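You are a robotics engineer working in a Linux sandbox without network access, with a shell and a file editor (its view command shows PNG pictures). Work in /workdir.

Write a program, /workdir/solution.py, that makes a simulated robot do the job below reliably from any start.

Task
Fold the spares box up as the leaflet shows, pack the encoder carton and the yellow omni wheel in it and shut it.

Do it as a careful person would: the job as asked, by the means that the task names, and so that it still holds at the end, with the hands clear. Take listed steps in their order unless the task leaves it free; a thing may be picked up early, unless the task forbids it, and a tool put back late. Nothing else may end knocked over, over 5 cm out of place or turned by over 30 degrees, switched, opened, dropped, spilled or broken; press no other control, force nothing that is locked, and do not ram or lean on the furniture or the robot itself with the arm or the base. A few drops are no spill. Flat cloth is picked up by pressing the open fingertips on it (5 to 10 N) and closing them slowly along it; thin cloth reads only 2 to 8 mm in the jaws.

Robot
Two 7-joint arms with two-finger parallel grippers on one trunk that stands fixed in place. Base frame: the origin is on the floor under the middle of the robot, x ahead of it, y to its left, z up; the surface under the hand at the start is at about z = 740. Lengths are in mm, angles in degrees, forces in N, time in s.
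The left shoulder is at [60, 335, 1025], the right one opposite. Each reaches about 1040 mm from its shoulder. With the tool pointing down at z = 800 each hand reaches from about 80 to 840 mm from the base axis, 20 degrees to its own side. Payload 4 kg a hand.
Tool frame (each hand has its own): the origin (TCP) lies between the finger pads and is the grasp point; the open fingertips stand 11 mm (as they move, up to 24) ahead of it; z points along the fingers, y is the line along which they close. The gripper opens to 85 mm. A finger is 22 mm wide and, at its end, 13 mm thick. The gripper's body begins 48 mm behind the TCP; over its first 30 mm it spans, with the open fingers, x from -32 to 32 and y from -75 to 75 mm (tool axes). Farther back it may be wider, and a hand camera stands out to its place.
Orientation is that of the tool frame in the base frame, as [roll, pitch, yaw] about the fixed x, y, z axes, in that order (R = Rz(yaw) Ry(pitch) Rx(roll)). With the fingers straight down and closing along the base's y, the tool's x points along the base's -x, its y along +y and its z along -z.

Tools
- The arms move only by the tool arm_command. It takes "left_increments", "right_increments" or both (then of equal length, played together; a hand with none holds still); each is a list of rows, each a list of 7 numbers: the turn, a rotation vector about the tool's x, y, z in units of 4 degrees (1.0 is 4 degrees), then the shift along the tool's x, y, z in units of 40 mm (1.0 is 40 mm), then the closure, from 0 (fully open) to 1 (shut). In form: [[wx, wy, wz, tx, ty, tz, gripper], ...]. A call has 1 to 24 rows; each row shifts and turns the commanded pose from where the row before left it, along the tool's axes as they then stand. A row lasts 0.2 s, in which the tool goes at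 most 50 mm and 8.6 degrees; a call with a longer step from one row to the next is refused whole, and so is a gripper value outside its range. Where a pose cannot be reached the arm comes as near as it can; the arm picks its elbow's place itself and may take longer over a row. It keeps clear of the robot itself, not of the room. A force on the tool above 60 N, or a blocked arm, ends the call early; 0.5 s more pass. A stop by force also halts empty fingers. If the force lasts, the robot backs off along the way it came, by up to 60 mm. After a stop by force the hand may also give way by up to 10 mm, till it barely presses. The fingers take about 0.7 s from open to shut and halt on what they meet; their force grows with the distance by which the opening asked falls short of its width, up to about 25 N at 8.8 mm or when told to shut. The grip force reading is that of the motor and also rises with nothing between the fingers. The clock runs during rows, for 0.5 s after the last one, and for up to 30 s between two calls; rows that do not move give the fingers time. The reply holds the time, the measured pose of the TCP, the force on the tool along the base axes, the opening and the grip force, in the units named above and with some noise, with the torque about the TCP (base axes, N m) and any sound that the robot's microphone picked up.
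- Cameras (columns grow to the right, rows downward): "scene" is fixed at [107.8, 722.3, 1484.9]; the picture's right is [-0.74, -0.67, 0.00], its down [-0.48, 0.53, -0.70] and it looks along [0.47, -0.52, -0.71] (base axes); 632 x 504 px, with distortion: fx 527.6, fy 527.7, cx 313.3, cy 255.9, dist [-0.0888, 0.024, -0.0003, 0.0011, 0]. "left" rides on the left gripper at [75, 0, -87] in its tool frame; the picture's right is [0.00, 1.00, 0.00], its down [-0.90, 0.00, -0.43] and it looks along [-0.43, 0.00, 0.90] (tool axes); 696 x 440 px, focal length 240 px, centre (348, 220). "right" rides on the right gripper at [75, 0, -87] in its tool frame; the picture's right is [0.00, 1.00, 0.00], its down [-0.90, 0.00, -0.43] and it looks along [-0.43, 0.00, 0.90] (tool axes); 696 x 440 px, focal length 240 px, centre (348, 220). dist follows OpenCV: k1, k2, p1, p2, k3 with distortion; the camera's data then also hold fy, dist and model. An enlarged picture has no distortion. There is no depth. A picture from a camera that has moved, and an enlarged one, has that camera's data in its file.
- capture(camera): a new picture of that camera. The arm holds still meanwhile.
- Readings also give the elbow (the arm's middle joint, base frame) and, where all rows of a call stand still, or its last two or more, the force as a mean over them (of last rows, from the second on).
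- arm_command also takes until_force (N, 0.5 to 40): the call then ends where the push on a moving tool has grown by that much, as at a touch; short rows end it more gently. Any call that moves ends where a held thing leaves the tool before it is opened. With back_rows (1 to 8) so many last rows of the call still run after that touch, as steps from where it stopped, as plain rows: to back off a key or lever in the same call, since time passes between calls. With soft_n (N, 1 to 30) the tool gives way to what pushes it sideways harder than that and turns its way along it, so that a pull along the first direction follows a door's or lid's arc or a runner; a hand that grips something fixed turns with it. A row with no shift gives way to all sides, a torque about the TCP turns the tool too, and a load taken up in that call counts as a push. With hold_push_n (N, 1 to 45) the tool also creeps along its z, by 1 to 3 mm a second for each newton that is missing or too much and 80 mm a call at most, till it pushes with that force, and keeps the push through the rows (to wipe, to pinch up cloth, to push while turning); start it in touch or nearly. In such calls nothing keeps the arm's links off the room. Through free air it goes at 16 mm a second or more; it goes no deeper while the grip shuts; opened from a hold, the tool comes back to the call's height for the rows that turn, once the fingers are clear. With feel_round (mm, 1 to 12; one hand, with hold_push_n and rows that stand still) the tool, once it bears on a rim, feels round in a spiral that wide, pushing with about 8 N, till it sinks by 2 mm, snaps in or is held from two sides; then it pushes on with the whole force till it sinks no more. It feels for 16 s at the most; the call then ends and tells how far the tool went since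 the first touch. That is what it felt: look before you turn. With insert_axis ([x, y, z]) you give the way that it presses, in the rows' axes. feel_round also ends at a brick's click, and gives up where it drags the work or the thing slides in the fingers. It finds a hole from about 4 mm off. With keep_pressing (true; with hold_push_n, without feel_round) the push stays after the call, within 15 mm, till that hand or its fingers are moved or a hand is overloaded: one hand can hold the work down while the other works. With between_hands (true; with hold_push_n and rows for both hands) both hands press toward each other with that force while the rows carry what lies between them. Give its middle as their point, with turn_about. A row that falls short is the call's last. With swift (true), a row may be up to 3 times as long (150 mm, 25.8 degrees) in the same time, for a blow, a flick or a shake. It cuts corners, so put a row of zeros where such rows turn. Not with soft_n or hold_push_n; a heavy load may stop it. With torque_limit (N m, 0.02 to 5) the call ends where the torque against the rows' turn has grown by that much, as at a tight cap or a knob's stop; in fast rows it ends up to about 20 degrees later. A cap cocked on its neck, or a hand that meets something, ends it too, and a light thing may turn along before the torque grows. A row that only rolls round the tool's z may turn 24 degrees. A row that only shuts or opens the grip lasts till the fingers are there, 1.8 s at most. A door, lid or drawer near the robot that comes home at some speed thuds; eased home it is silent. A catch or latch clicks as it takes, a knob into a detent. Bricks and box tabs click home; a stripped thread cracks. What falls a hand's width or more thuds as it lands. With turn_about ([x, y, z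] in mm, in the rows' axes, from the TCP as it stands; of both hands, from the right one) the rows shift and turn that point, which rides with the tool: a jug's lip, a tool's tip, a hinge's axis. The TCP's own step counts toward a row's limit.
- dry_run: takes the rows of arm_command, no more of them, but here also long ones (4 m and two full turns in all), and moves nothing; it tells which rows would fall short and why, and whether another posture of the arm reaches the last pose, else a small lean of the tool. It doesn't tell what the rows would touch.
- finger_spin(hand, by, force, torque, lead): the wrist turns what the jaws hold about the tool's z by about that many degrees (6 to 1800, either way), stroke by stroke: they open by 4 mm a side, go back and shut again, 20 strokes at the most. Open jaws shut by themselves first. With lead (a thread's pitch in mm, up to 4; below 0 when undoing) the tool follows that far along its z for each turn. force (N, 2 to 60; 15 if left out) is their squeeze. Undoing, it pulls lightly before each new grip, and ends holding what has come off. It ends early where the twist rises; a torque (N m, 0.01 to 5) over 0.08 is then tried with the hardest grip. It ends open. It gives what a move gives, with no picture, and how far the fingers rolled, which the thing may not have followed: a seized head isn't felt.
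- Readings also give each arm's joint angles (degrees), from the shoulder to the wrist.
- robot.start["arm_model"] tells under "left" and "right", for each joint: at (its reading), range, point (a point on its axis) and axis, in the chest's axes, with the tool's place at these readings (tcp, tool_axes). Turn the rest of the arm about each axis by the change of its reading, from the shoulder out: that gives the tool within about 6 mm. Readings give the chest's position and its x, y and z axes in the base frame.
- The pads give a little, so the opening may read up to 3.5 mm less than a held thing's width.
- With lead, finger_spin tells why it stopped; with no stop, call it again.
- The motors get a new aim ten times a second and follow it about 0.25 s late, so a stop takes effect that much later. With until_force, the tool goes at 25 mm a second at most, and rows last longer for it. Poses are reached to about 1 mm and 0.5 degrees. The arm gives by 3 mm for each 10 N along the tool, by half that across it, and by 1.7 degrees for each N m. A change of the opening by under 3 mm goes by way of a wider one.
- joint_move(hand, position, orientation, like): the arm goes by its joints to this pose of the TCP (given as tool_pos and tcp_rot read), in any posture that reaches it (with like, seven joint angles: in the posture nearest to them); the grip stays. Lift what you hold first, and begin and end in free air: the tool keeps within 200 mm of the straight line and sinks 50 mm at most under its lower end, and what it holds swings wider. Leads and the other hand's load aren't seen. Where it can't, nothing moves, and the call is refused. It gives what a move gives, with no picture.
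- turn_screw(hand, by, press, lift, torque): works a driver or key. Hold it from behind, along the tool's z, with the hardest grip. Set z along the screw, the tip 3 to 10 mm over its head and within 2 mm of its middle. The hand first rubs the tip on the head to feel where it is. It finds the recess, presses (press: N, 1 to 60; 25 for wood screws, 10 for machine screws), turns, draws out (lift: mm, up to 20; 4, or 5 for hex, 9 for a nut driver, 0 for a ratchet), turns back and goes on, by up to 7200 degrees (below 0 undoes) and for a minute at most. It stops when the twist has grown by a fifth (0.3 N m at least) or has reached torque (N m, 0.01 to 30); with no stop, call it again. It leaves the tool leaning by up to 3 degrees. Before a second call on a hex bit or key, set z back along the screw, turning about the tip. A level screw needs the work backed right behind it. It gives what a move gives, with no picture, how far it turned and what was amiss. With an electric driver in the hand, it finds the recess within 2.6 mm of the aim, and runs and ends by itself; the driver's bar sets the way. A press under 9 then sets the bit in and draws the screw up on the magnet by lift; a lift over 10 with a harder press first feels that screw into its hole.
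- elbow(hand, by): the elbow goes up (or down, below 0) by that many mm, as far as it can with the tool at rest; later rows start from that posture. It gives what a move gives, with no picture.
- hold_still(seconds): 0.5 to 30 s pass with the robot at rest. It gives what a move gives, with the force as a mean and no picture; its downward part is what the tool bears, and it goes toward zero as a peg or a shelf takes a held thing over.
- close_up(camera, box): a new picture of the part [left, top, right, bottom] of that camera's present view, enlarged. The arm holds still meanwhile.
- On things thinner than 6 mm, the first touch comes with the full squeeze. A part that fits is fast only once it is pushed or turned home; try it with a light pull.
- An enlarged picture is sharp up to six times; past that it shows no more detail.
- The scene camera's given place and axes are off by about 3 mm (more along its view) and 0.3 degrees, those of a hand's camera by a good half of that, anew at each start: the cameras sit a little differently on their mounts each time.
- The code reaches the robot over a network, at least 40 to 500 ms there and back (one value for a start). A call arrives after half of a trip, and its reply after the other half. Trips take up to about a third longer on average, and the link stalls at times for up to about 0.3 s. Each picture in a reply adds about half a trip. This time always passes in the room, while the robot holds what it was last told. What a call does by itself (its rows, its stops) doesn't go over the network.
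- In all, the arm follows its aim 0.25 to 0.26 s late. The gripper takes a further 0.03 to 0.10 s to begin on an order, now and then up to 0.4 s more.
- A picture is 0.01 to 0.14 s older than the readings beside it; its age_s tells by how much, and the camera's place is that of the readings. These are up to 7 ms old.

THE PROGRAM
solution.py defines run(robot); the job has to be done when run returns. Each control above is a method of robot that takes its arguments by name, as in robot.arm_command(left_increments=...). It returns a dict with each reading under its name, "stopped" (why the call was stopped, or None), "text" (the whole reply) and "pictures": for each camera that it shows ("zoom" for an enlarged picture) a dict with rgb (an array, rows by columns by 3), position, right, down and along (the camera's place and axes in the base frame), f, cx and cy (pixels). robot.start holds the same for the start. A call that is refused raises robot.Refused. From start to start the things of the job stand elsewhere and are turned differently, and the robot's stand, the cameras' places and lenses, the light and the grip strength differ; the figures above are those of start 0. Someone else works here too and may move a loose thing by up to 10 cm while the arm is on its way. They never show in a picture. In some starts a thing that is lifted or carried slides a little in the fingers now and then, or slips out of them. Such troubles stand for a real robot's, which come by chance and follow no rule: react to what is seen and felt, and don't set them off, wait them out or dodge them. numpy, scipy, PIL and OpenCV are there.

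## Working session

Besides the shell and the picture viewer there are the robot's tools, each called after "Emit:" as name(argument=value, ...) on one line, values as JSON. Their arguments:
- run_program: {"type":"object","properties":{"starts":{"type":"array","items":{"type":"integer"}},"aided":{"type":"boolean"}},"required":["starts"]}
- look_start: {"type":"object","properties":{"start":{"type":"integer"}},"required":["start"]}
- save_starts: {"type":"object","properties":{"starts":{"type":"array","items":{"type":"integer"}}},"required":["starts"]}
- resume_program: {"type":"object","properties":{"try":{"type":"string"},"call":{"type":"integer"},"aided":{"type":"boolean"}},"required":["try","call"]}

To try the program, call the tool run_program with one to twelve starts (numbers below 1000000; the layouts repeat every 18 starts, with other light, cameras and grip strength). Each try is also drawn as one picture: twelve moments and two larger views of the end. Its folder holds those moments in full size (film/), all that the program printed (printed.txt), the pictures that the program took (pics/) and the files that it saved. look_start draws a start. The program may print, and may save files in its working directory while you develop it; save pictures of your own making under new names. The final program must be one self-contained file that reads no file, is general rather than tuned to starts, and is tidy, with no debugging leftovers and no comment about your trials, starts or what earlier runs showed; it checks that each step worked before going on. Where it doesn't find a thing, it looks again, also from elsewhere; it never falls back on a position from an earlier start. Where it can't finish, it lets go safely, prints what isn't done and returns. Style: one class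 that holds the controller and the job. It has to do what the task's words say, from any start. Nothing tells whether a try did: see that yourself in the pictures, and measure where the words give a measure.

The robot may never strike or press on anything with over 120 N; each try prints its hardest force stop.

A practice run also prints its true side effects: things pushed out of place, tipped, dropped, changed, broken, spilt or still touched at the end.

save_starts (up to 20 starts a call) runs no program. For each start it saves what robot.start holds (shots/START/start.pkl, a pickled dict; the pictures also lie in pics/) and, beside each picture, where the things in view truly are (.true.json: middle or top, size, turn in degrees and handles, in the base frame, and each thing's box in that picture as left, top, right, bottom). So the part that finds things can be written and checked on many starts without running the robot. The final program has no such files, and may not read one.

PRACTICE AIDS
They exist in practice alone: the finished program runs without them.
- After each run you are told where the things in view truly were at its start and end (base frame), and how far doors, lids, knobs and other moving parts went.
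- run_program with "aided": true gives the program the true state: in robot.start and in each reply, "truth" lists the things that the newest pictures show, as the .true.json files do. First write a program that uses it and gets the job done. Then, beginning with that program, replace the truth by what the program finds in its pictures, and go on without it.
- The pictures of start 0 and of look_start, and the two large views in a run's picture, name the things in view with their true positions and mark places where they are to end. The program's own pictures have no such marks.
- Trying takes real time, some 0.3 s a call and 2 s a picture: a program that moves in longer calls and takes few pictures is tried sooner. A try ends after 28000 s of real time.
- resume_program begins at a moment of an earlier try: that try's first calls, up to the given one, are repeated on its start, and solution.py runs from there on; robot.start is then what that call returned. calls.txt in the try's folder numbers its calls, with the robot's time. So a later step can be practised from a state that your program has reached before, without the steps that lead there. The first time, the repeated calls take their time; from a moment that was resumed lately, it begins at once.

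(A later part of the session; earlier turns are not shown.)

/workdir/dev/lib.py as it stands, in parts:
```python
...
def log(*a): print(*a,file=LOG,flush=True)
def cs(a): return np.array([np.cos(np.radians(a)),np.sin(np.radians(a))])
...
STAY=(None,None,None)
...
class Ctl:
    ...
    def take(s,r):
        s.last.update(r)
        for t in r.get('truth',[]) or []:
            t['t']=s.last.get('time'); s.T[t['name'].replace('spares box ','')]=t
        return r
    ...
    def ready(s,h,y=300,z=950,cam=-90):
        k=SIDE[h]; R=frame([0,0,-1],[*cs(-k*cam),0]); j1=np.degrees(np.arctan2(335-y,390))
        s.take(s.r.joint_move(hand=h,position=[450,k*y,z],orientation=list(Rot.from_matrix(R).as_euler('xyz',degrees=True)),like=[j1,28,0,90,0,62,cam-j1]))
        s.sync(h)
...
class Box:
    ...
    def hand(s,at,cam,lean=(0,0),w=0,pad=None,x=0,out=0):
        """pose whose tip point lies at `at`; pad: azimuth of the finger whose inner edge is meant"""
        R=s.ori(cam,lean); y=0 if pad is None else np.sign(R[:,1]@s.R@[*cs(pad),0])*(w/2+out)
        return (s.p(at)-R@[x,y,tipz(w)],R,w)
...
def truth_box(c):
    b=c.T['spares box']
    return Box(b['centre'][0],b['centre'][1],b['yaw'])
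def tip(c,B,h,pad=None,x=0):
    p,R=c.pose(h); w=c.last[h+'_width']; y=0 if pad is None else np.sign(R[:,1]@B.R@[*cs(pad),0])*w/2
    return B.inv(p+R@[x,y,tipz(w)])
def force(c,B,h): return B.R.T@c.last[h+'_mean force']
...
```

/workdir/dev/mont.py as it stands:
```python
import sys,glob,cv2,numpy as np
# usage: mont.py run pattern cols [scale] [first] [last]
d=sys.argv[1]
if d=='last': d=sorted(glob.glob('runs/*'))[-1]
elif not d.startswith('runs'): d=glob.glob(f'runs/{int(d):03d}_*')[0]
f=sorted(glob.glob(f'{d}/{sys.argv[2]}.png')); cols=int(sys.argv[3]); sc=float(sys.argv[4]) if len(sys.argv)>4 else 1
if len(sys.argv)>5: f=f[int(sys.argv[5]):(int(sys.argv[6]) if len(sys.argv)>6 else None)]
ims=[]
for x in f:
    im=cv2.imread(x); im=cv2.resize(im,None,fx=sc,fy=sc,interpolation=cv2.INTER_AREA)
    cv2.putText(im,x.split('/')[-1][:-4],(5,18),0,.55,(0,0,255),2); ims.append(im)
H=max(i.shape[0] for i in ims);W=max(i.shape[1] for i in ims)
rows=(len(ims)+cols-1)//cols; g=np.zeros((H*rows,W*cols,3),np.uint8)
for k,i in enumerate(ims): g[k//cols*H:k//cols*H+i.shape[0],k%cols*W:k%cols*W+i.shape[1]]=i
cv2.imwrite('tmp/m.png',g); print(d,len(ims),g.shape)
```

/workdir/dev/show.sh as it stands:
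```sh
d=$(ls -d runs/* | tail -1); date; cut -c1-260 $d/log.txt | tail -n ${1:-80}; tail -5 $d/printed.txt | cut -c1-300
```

View /workdir/tmp/m.png

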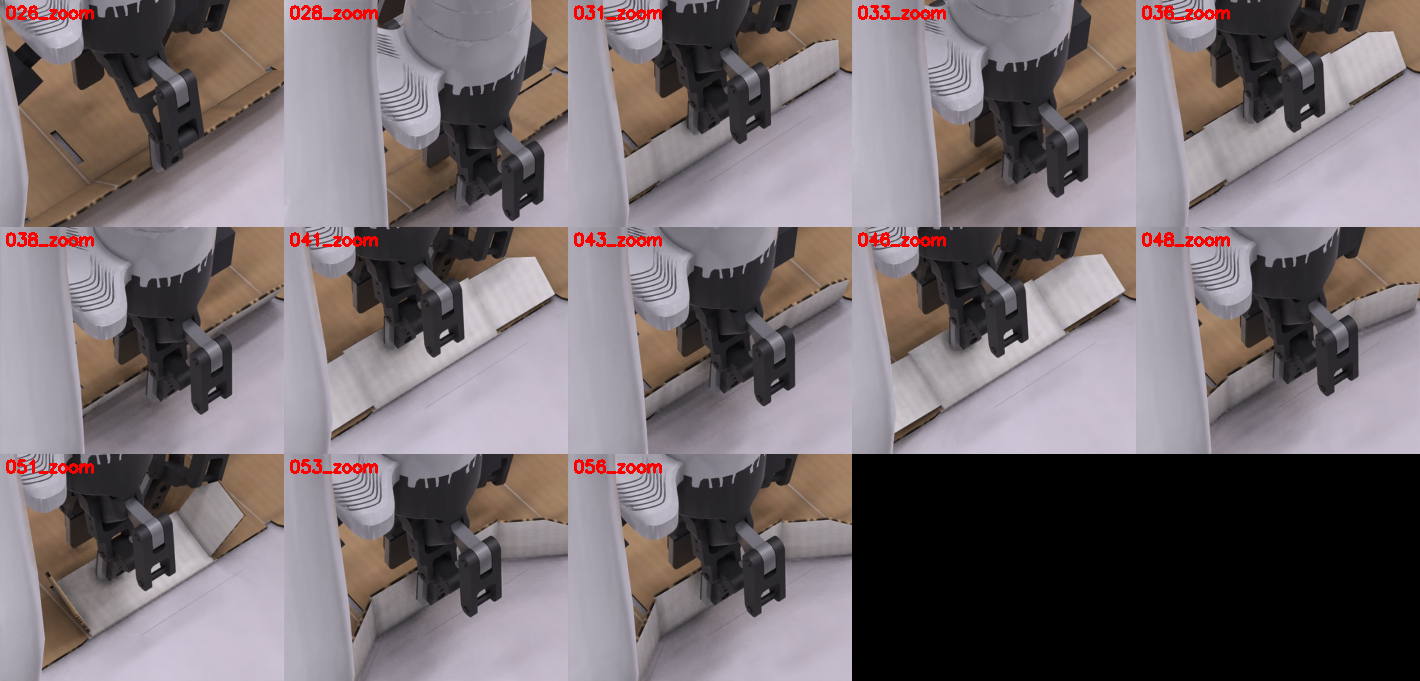

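View /workdir/tmp/m1.png

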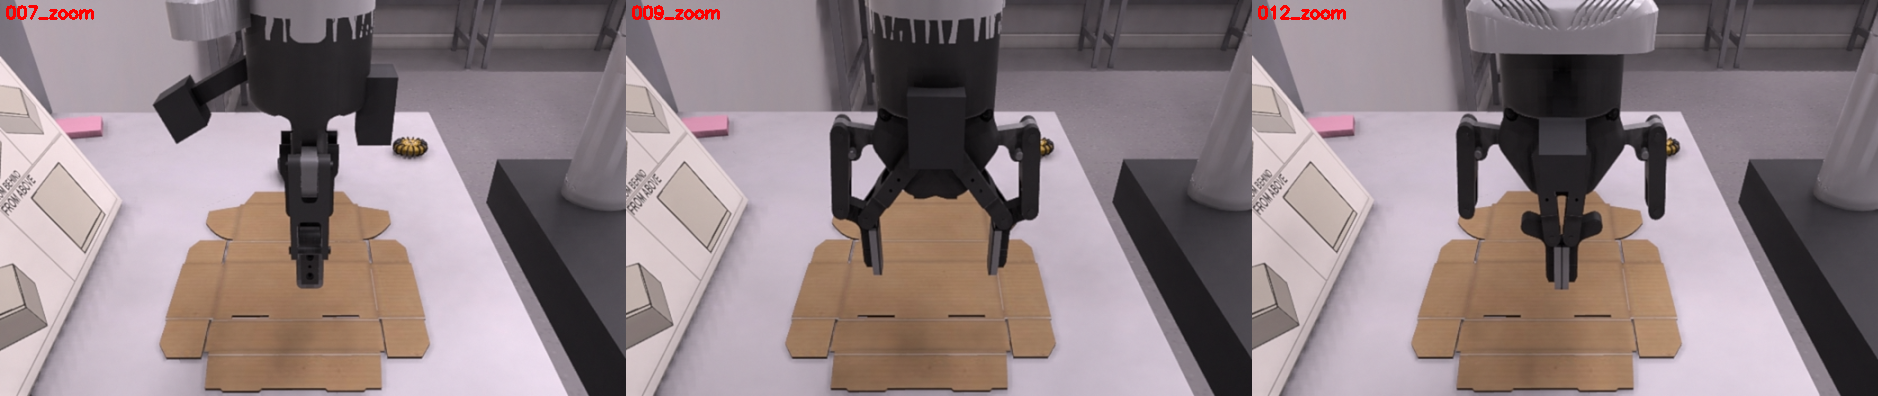

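```bash
cd /workdir; cat > dev/rect.py <<'EOF'
import json,cv2,numpy as np
def load(p):
    C={k:(np.array(v) if isinstance(v,list) else v) for k,v in json.load(open(p+'.json')).items()}; C['bgr']=cv2.imread(p+'.png'); return C
def rect(C,o,a,b,ra,rb,s):
    A,Bv=np.meshgrid(np.arange(ra[0],ra[1],1/s),np.arange(rb[1],rb[0],-1/s))
    d=np.array(o)+A[...,None]*np.array(a)+Bv[...,None]*np.array(b)-C['position']; z=d@C['along']
    im=cv2.remap(C['bgr'],(C['cx']+C['f']*(d@C['right'])/z-.5).astype('f4'),(C['cy']+C['f']*(d@C['down'])/z-.5).astype('f4'),cv2.INTER_CUBIC)
    return im
def grid(im,ra,rb,s,st=20):
    ov=im.copy()
    for x in range(int(np.ceil(ra[0]/st)*st),ra[1],st):
        u=int((x-ra[0])*s); cv2.line(ov,(u,0),(u,im.shape[0]),(0,255,255),1); cv2.putText(im,str(x),(u-10,12),0,.35,(0,0,255),1)
    for y in range(int(np.ceil(rb[0]/st)*st),rb[1],st):
        v=int((rb[1]-y)*s); cv2.line(ov,(0,v),(im.shape[1],v),(0,255,255),1); cv2.putText(im,str(y),(2,v),0,.35,(0,0,255),1)
    return cv2.addWeighted(ov,.25,im,.75,0)
EOF
python3 - <<'EOF'
import sys; sys.path.insert(0,'dev')
from rect import *
ims=[]
for n in ('007','009','012'):
    C=load(f'runs/015_start15/pics/{n}_zoom'); ra=(-110,110); rb=(-35,185)
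    im=rect(C,(450,0,830),(1,0,0),(0,0,1),ra,rb,2.4); im=np.clip(255*(im/255.)**.6,0,255).astype('u1'); ims.append(grid(im,ra,rb,2.4))
cv2.imwrite('tmp/m1.png',np.hstack(ims))
C=load('runs/002_start6/pics/007_zoom'); a=np.radians(178.9); ra=(-170,260); rb=(-140,140)
im=rect(C,(569,183,743),(-np.sin(a),np.cos(a),0),(-np.cos(a),-np.sin(a),0),ra,rb,3.5)
cv2.imwrite('tmp/m.png',grid(im,ra,rb,3.5))
EOF
```

```text
(no output)
```

View /workdir/tmp/m1.png

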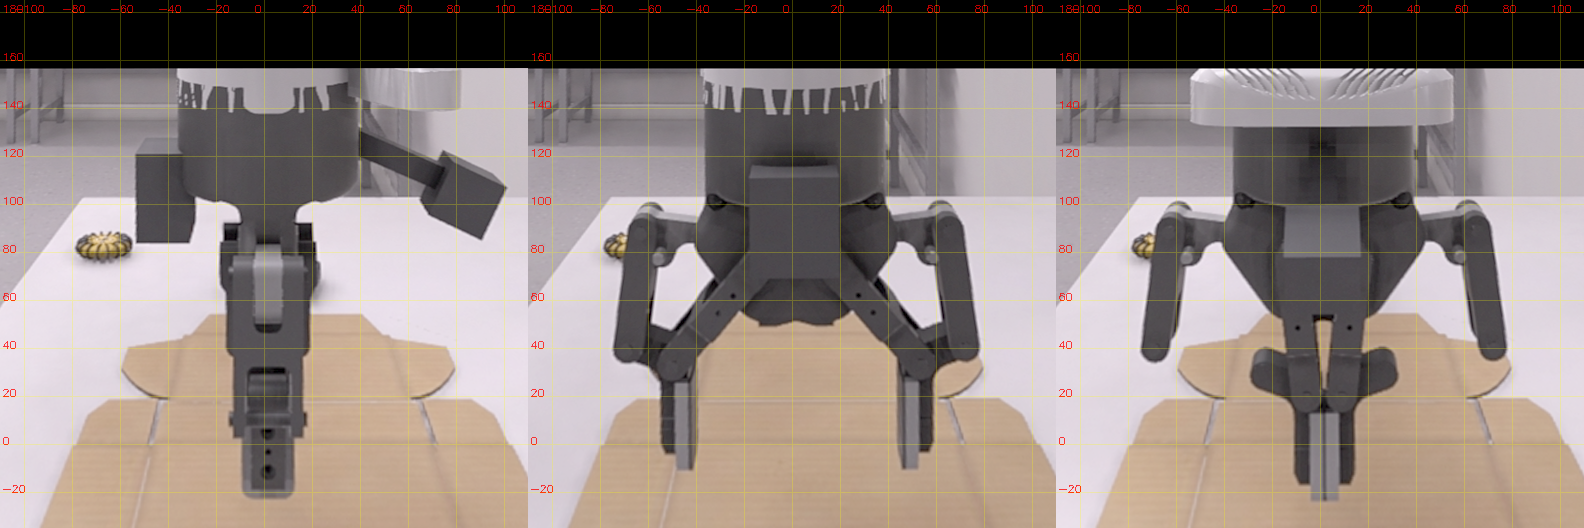

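View /workdir/tmp/m.png

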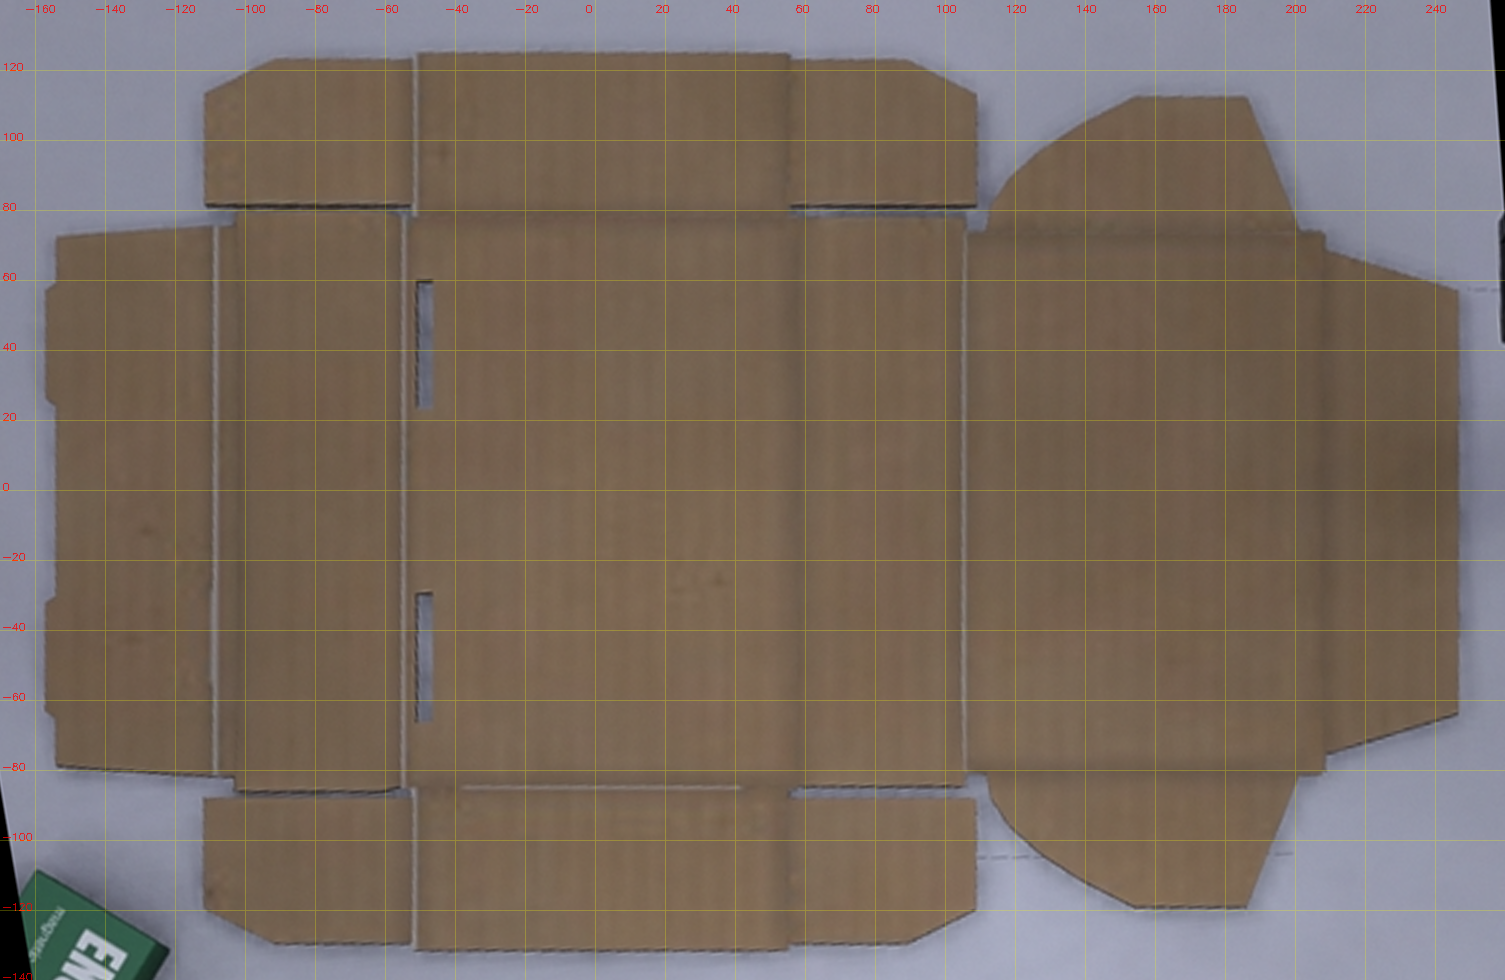

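```bash
cd /workdir
cat > dev/steps.py <<'EOF'
class Job:
    def __init__(s,robot):
        s.c=Ctl(robot); s.B=truth_box(s.c); s.F,s.L=s.B.F,s.B.L
    def go(s,h,way,**k):
        r=s.c.go({h:way},**k)
        if r['stopped'] and 'left the tool' in r['stopped']: r=s.c.go({h:way[-3:]},**k)
        return r
    def look(s,at=(0,0,20),half=90,upd=True):
        look(s.c,s.B,at,half)
        if upd: s.B=truth_box(s.c)
    def state(s,h,tag='',pad=None): log(tag,force(s.c,s.B,h),tip(s.c,s.B,h,pad),s.c.last[h+'_width'])
    def rise(s,h,z=130):
        p,R=s.c.cmd[h]; s.go(h,[(np.array([p[0],p[1],740+z]),R,None)])
    def hold(s,h,u,v,w=44,lean=28,push=30):
        k=1 if h==s.L else -1
        H=lambda z:s.B.hand((u,v,z),90*k,(0,k*lean),w,x=11)
        s.go(h,[H(90),H(10)])
        z=-6
        for i in range(4):
            s.go(h,[H(z)]*3,step=8); f=force(s.c,s.B,h)[2]
            if f>push-4: break
            z-=(push-f)/2.2
        s.state(h,'hold')
    def side(s,su,top=150,test=False):
        c=s.c; h=s.F; pad=90-90*su
        def P(x,z,w=85,lean=3,y=-15): return s.B.hand((su*x,y,z),-90,(su*lean,0),w,pad)
        def arc(th,d,w=85,lean=3): return P(81.5+(47-d)*cs(th)[0],(47-d*.5)*cs(th)[1],w,lean)
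        def A(a,r=37,w=30): return P(79+r*cs(a)[0],1.5+r*cs(a)[1],w,10)
        s.go(h,[P(136,90),P(136,6)])
        s.go(h,[P(x,-2.5) for x in (136,134,130,126,122,118,116,116)]+[arc(t,13) for t in (3,8,14,21,29,37,45)]+[arc(55,9,70),arc(65,7,55,5),arc(75,7,40,7),A(90,39,30),STAY,STAY])
        s.state(h,'side90',pad)
        if test:
            for k in range(2):
                s.go(h,[A(a) for a in (100,110,120,130,141)]+[STAY]*2,step=10); s.state(h,'135',pad)
                s.look((su*70,0,20),upd=False)
                if k==0: c.take(c.r.hold_still(seconds=8)); s.state(h,'135',pad)
                s.go(h,[A(a) for a in (120,100,80,60)],step=15); s.look((su*70,0,20),upd=False)
        s.go(h,[A(a) for a in np.linspace(100,top+8,6)]+[STAY]*2,step=10); s.state(h,'top',pad)
        s.look((su*70,0,20),upd=False)
        s.go(h,[A(a) for a in (130,110,90,70)]+[P(100,70,30,10)],step=15)
        s.look((su*70,0,20))
    def ear(s,su,sv,gap=13):
        h=s.L if sv>0 else s.F; pad=90+90*su
        def P(x,y,z,w): return s.B.hand((su*x,sv*y,z),90*sv,(su*5,0),w,pad)
        w=62; z=24
        s.go(h,[P(128,90,90,w),P(128,90,z,w)])
        s.go(h,[P(98,90,z,w),P(78,86,z,w),P(64,74,z,w),P(56,58,z,w),P(56,42,z,w),P(58,32,z,w),STAY,STAY],step=12)
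        s.state(h,'ear',pad)
        s.go(h,[P(87-v+(v-gap)*.0,30,z,v) if v<32 else P(58,30,z,v) for v in (50,40,31,25,19,gap)]+[STAY]*3); s.state(h,'squeeze',pad)
        s.look((su*60,sv*50,20),upd=False)
        s.go(h,[P(64,32,z,32),P(56,36,z,50),P(54,45,z+5,55),P(54,62,z+10,55),P(54,70,90,55)],step=15)
        s.look((su*60,sv*50,20))
EOF
cat > dev/e5.py <<'EOF'
def run(robot):
    j=Job(robot); c=j.c
    c.ready('left'); c.ready('right')
    j.hold(j.L,10,48)
    j.side(-1,test=True)
    j.rise(j.F); j.rise(j.L,60)
    j.hold(j.L,-10,48)
    j.side(1,top=145)
    j.rise(j.F)
    j.ear(1,-1); j.ear(-1,-1)
EOF
cat dev/lib.py dev/steps.py dev/e5.py > solution.py
```

```text
(no output)
```

Emit:
run_program(starts=[15], aided=true)

```text
start 15: the program ran to its end; ended at 99 s after 45 calls; force stops 0; side effects: pk box is still touched; picture: runs/016_start15/film.png
truly, at the start (base frame, mm): spares box middle [464.0, -99.0, 741.0], turned 180.0 degrees; encoder carton middle [416.0, 211.0, 749.0], turned 123.0 degrees; spares box inside top [464.0, -101.0, 743.0], turned 180.0 degrees; yellow omni wheel middle [292.0, -497.0, 748.0], turned 161.0 degrees; spares box left front ear middle [569.0, -17.0, 741.0], turned to -0.0 degrees (shut 90.0, open 0.0); spares box inner wall middle [464.0, 34.0, 741.0], turned to 0.0 degrees (shut 90.0, open 0.0); spares box wall top middle [464.0, 8.0, 741.0], turned to -0.0 degrees (shut 90.0, open 0.0); spares box front wall middle [464.0, -19.0, 741.0], turned to -0.0 degrees (shut 90.0, open 0.0); spares box left side middle [569.0, -99.0, 741.0], turned to -0.0 degrees (shut 90.0, open 0.0); leaflet middle [787.0, -97.0, 873.0], turned -88.0 degrees; spares box right front ear middle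 [359.0, -17.0, 741.0], turned to -0.0 degrees (shut 90.0, open 0.0); spares box left back ear middle [569.0, -179.0, 741.0], turned to 0.0 degrees (shut 90.0, open 0.0); spares box right side middle [359.0, -99.0, 741.0], turned to -0.0 degrees (shut 90.0, open 0.0); spares box back wall middle [464.0, -179.0, 741.0], turned to -0.0 degrees (shut 90.0, open 0.0); orange ball middle [456.0, -405.0, 765.0], turned 106.0 degrees; spares box right back ear middle [359.0, -179.0, 741.0], turned to 0.0 degrees (shut 90.0, open 0.0)
truly, at the end (base frame, mm): spares box middle [479.0, -107.0, 741.0], turned 170.0 degrees; encoder carton middle [416.0, 211.0, 749.0], turned 123.0 degrees; spares box inside top [479.0, -109.0, 743.0], turned 170.0 degrees; yellow omni wheel middle [292.0, -497.0, 748.0], turned 161.0 degrees; spares box back wall middle [465.0, -186.0, 742.0], turned to 0.8 degrees (shut 90.0, open 0.0); spares box right back ear middle [378.0, -170.0, 764.0], turned to -7.8 degrees (shut 90.0, open 0.0); spares box right front ear middle [412.0, -11.0, 765.0], turned to 2.6 degrees (shut 90.0, open 0.0); spares box right side middle [396.0, -92.0, 765.0], turned to 82.7 degrees (shut 90.0, open 0.0); spares box left back ear middle [552.0, -201.0, 764.0], turned to -1.8 degrees (shut 90.0, open 0.0); spares box left side middle [566.0, -123.0, 764.0], turned to 74.0 degrees (shut 90.0, open 0.0); spares box lid middle [452.0, -260.0, 742.0], turned to -0.3 degrees (shut 90.0, open 0.0); spares box front wall middle [493.0, -28.0, 742.0], turned to -0.1 degrees (shut 90.0, open 0.0); spares box right lid wing middle [359.0, -246.0, 742.0], turned to 0.1 degrees (shut 90.0, open 0.0); spares box wall top middle [498.0, -2.0, 742.0], turned to 0.3 degrees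 (shut 90.0, open 0.0); spares box left front ear middle [569.0, -42.0, 767.0], turned to 23.7 degrees (shut 90.0, open 0.0); spares box left lid wing middle [543.0, -279.0, 742.0], turned to -0.0 degrees (shut 90.0, open 0.0)
truly, parts that move: spares box left front ear turns from 90 (shut) to 0 (open) degrees: -0 at the start, -13.5 to 51 on the way, 23.7 at the end; spares box inner wall turns from 90 (shut) to 0 (open) degrees: 0 at the start, 0 to 1.8 on the way, 1 at the end; spares box wall top turns from 90 (shut) to 0 (open) degrees: -0 at the start, -0 to 4.2 on the way, 0.3 at the end; spares box front wall turns from 90 (shut) to 0 (open) degrees: -0 at the start, -8.7 to 0.1 on the way, -0.1 at the end; spares box left side turns from 90 (shut) to 0 (open) degrees: -0 at the start, -0 to 141.3 on the way, 74 at the end; spares box right front ear turns from 90 (shut) to 0 (open) degrees: -0 at the start, -19.4 to 2.6 on the way, 2.6 at the end; spares box left back ear turns from 90 (shut) to 0 (open) degrees: 0 at the start, -13.4 to 0.2 on the way, -1.8 at the end; spares box right side turns from 90 (shut) to 0 (open) degrees: -0 at the start, -0 to 143.7 on the way, 82.7 at the end
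```

```bash
cd /workdir; sh dev/show.sh; python3 dev/mont.py last 'pics/*zoom' 4 .55 4
```

```text
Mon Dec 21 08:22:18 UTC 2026
hold [-4.1  2.7 28.6] [10.6 37.7  6.8] 46.2
side90 [-3.4 -2.4  9.9] [-82.8 -14.5  44.9] 30.5
135 [-2.4  0.7  3.7] [-52.2 -15.   25.3] 29.9
    >> 31.4 RBE=-1 RFE=-1 RS=135 [469.0, -99.0, 741.0] 179.0 0
135 [-2.1  0.8  3.7] [-52.  -15.   25.2] 29.9
    >> 42.0 RBE=-1 RFE=-1 RS=80 [469.0, -99.0, 741.0] 179.0 0
135 [-1.6 -0.1  3.1] [-52.2 -15.5  25.7] 30.2
    >> 44.9 RBE=-2 RFE=-2 RS=135 [469.0, -99.0, 741.0] 179.0 0
    >> 46.7 RBE=-1 RFE=-1 RS=80 [469.0, -99.0, 741.0] 179.0 0
top [-7.1 -4.  13.7] [-49.9 -15.6  20.9] 30.7
    >> 49.7 RBE=-19 RFE=-19 RS=144 [469.0, -99.0, 741.0] 179.0 0
    >> 52.4 RBE=-7 RFE=-7 RS=83 [469.0, -99.0, 741.0] 179.0 0
   !! 55.7 ['stopped in row 2 (right hand): the held thing left the tool; the commanded pose is now the measured one']
hold [-3.5  2.7 29.5] [-9.5 38.7  6.9] 46.0
side90 [ 3.6 -2.1  9.2] [ 83.8 -16.4  46.9] 31.3
top [ 4.8 -0.9  8.8] [ 49.9 -15.1  23.8] 31.4
    >> 70.8 LBE=-13 LFE=-14 LS=141 RBE=-7 RFE=-7 RS=83 [465.0, -98.0, 741.0] -180.0 0
    >> 73.3 LBE=-1 LFE=-1 LS=74 RBE=-7 RFE=-7 RS=83 [466.0, -98.0, 741.0] -180.0 0
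ear [  9.4 -18.1   2.1] [ 61.9 -44.7  24.8] 66.3
squeeze [ 3.2 -2.2  3.2] [ 65.8 -30.5  28. ] 31.6
    >> 83.2 BW=1 IW=1 LBE=-2 LFE=24 LS=95 RBE=-7 RFE=-7 RS=82 [472.0, -106.0, 741.0] 174.0 0
    >> 86.1 BW=1 IW=1 LBE=-2 LFE=24 LS=74 RBE=-7 RFE=-7 RS=82 [472.0, -106.0, 741.0] 174.0 0
ear [-3.  -2.2  3.2] [-58.  -33.1  26.3] 65.7
squeeze [-2.  -0.3 -0. ] [-76.2 -30.4  23. ] 13.8
    >> 94.9 BW=1 IW=1 LBE=-2 LFE=24 LS=74 RBE=-7 RFE=3 RS=105 [476.0, -109.0, 741.0] 172.0 0
    >> 98.4 BW=1 IW=1? LBE=-2 LFE=24 LS=74 RBE=-8 RFE=3 RS=83 [479.0, -107.0, 741.0] 170.0 0
runs/016_start15 8 (554, 1392, 3)
```

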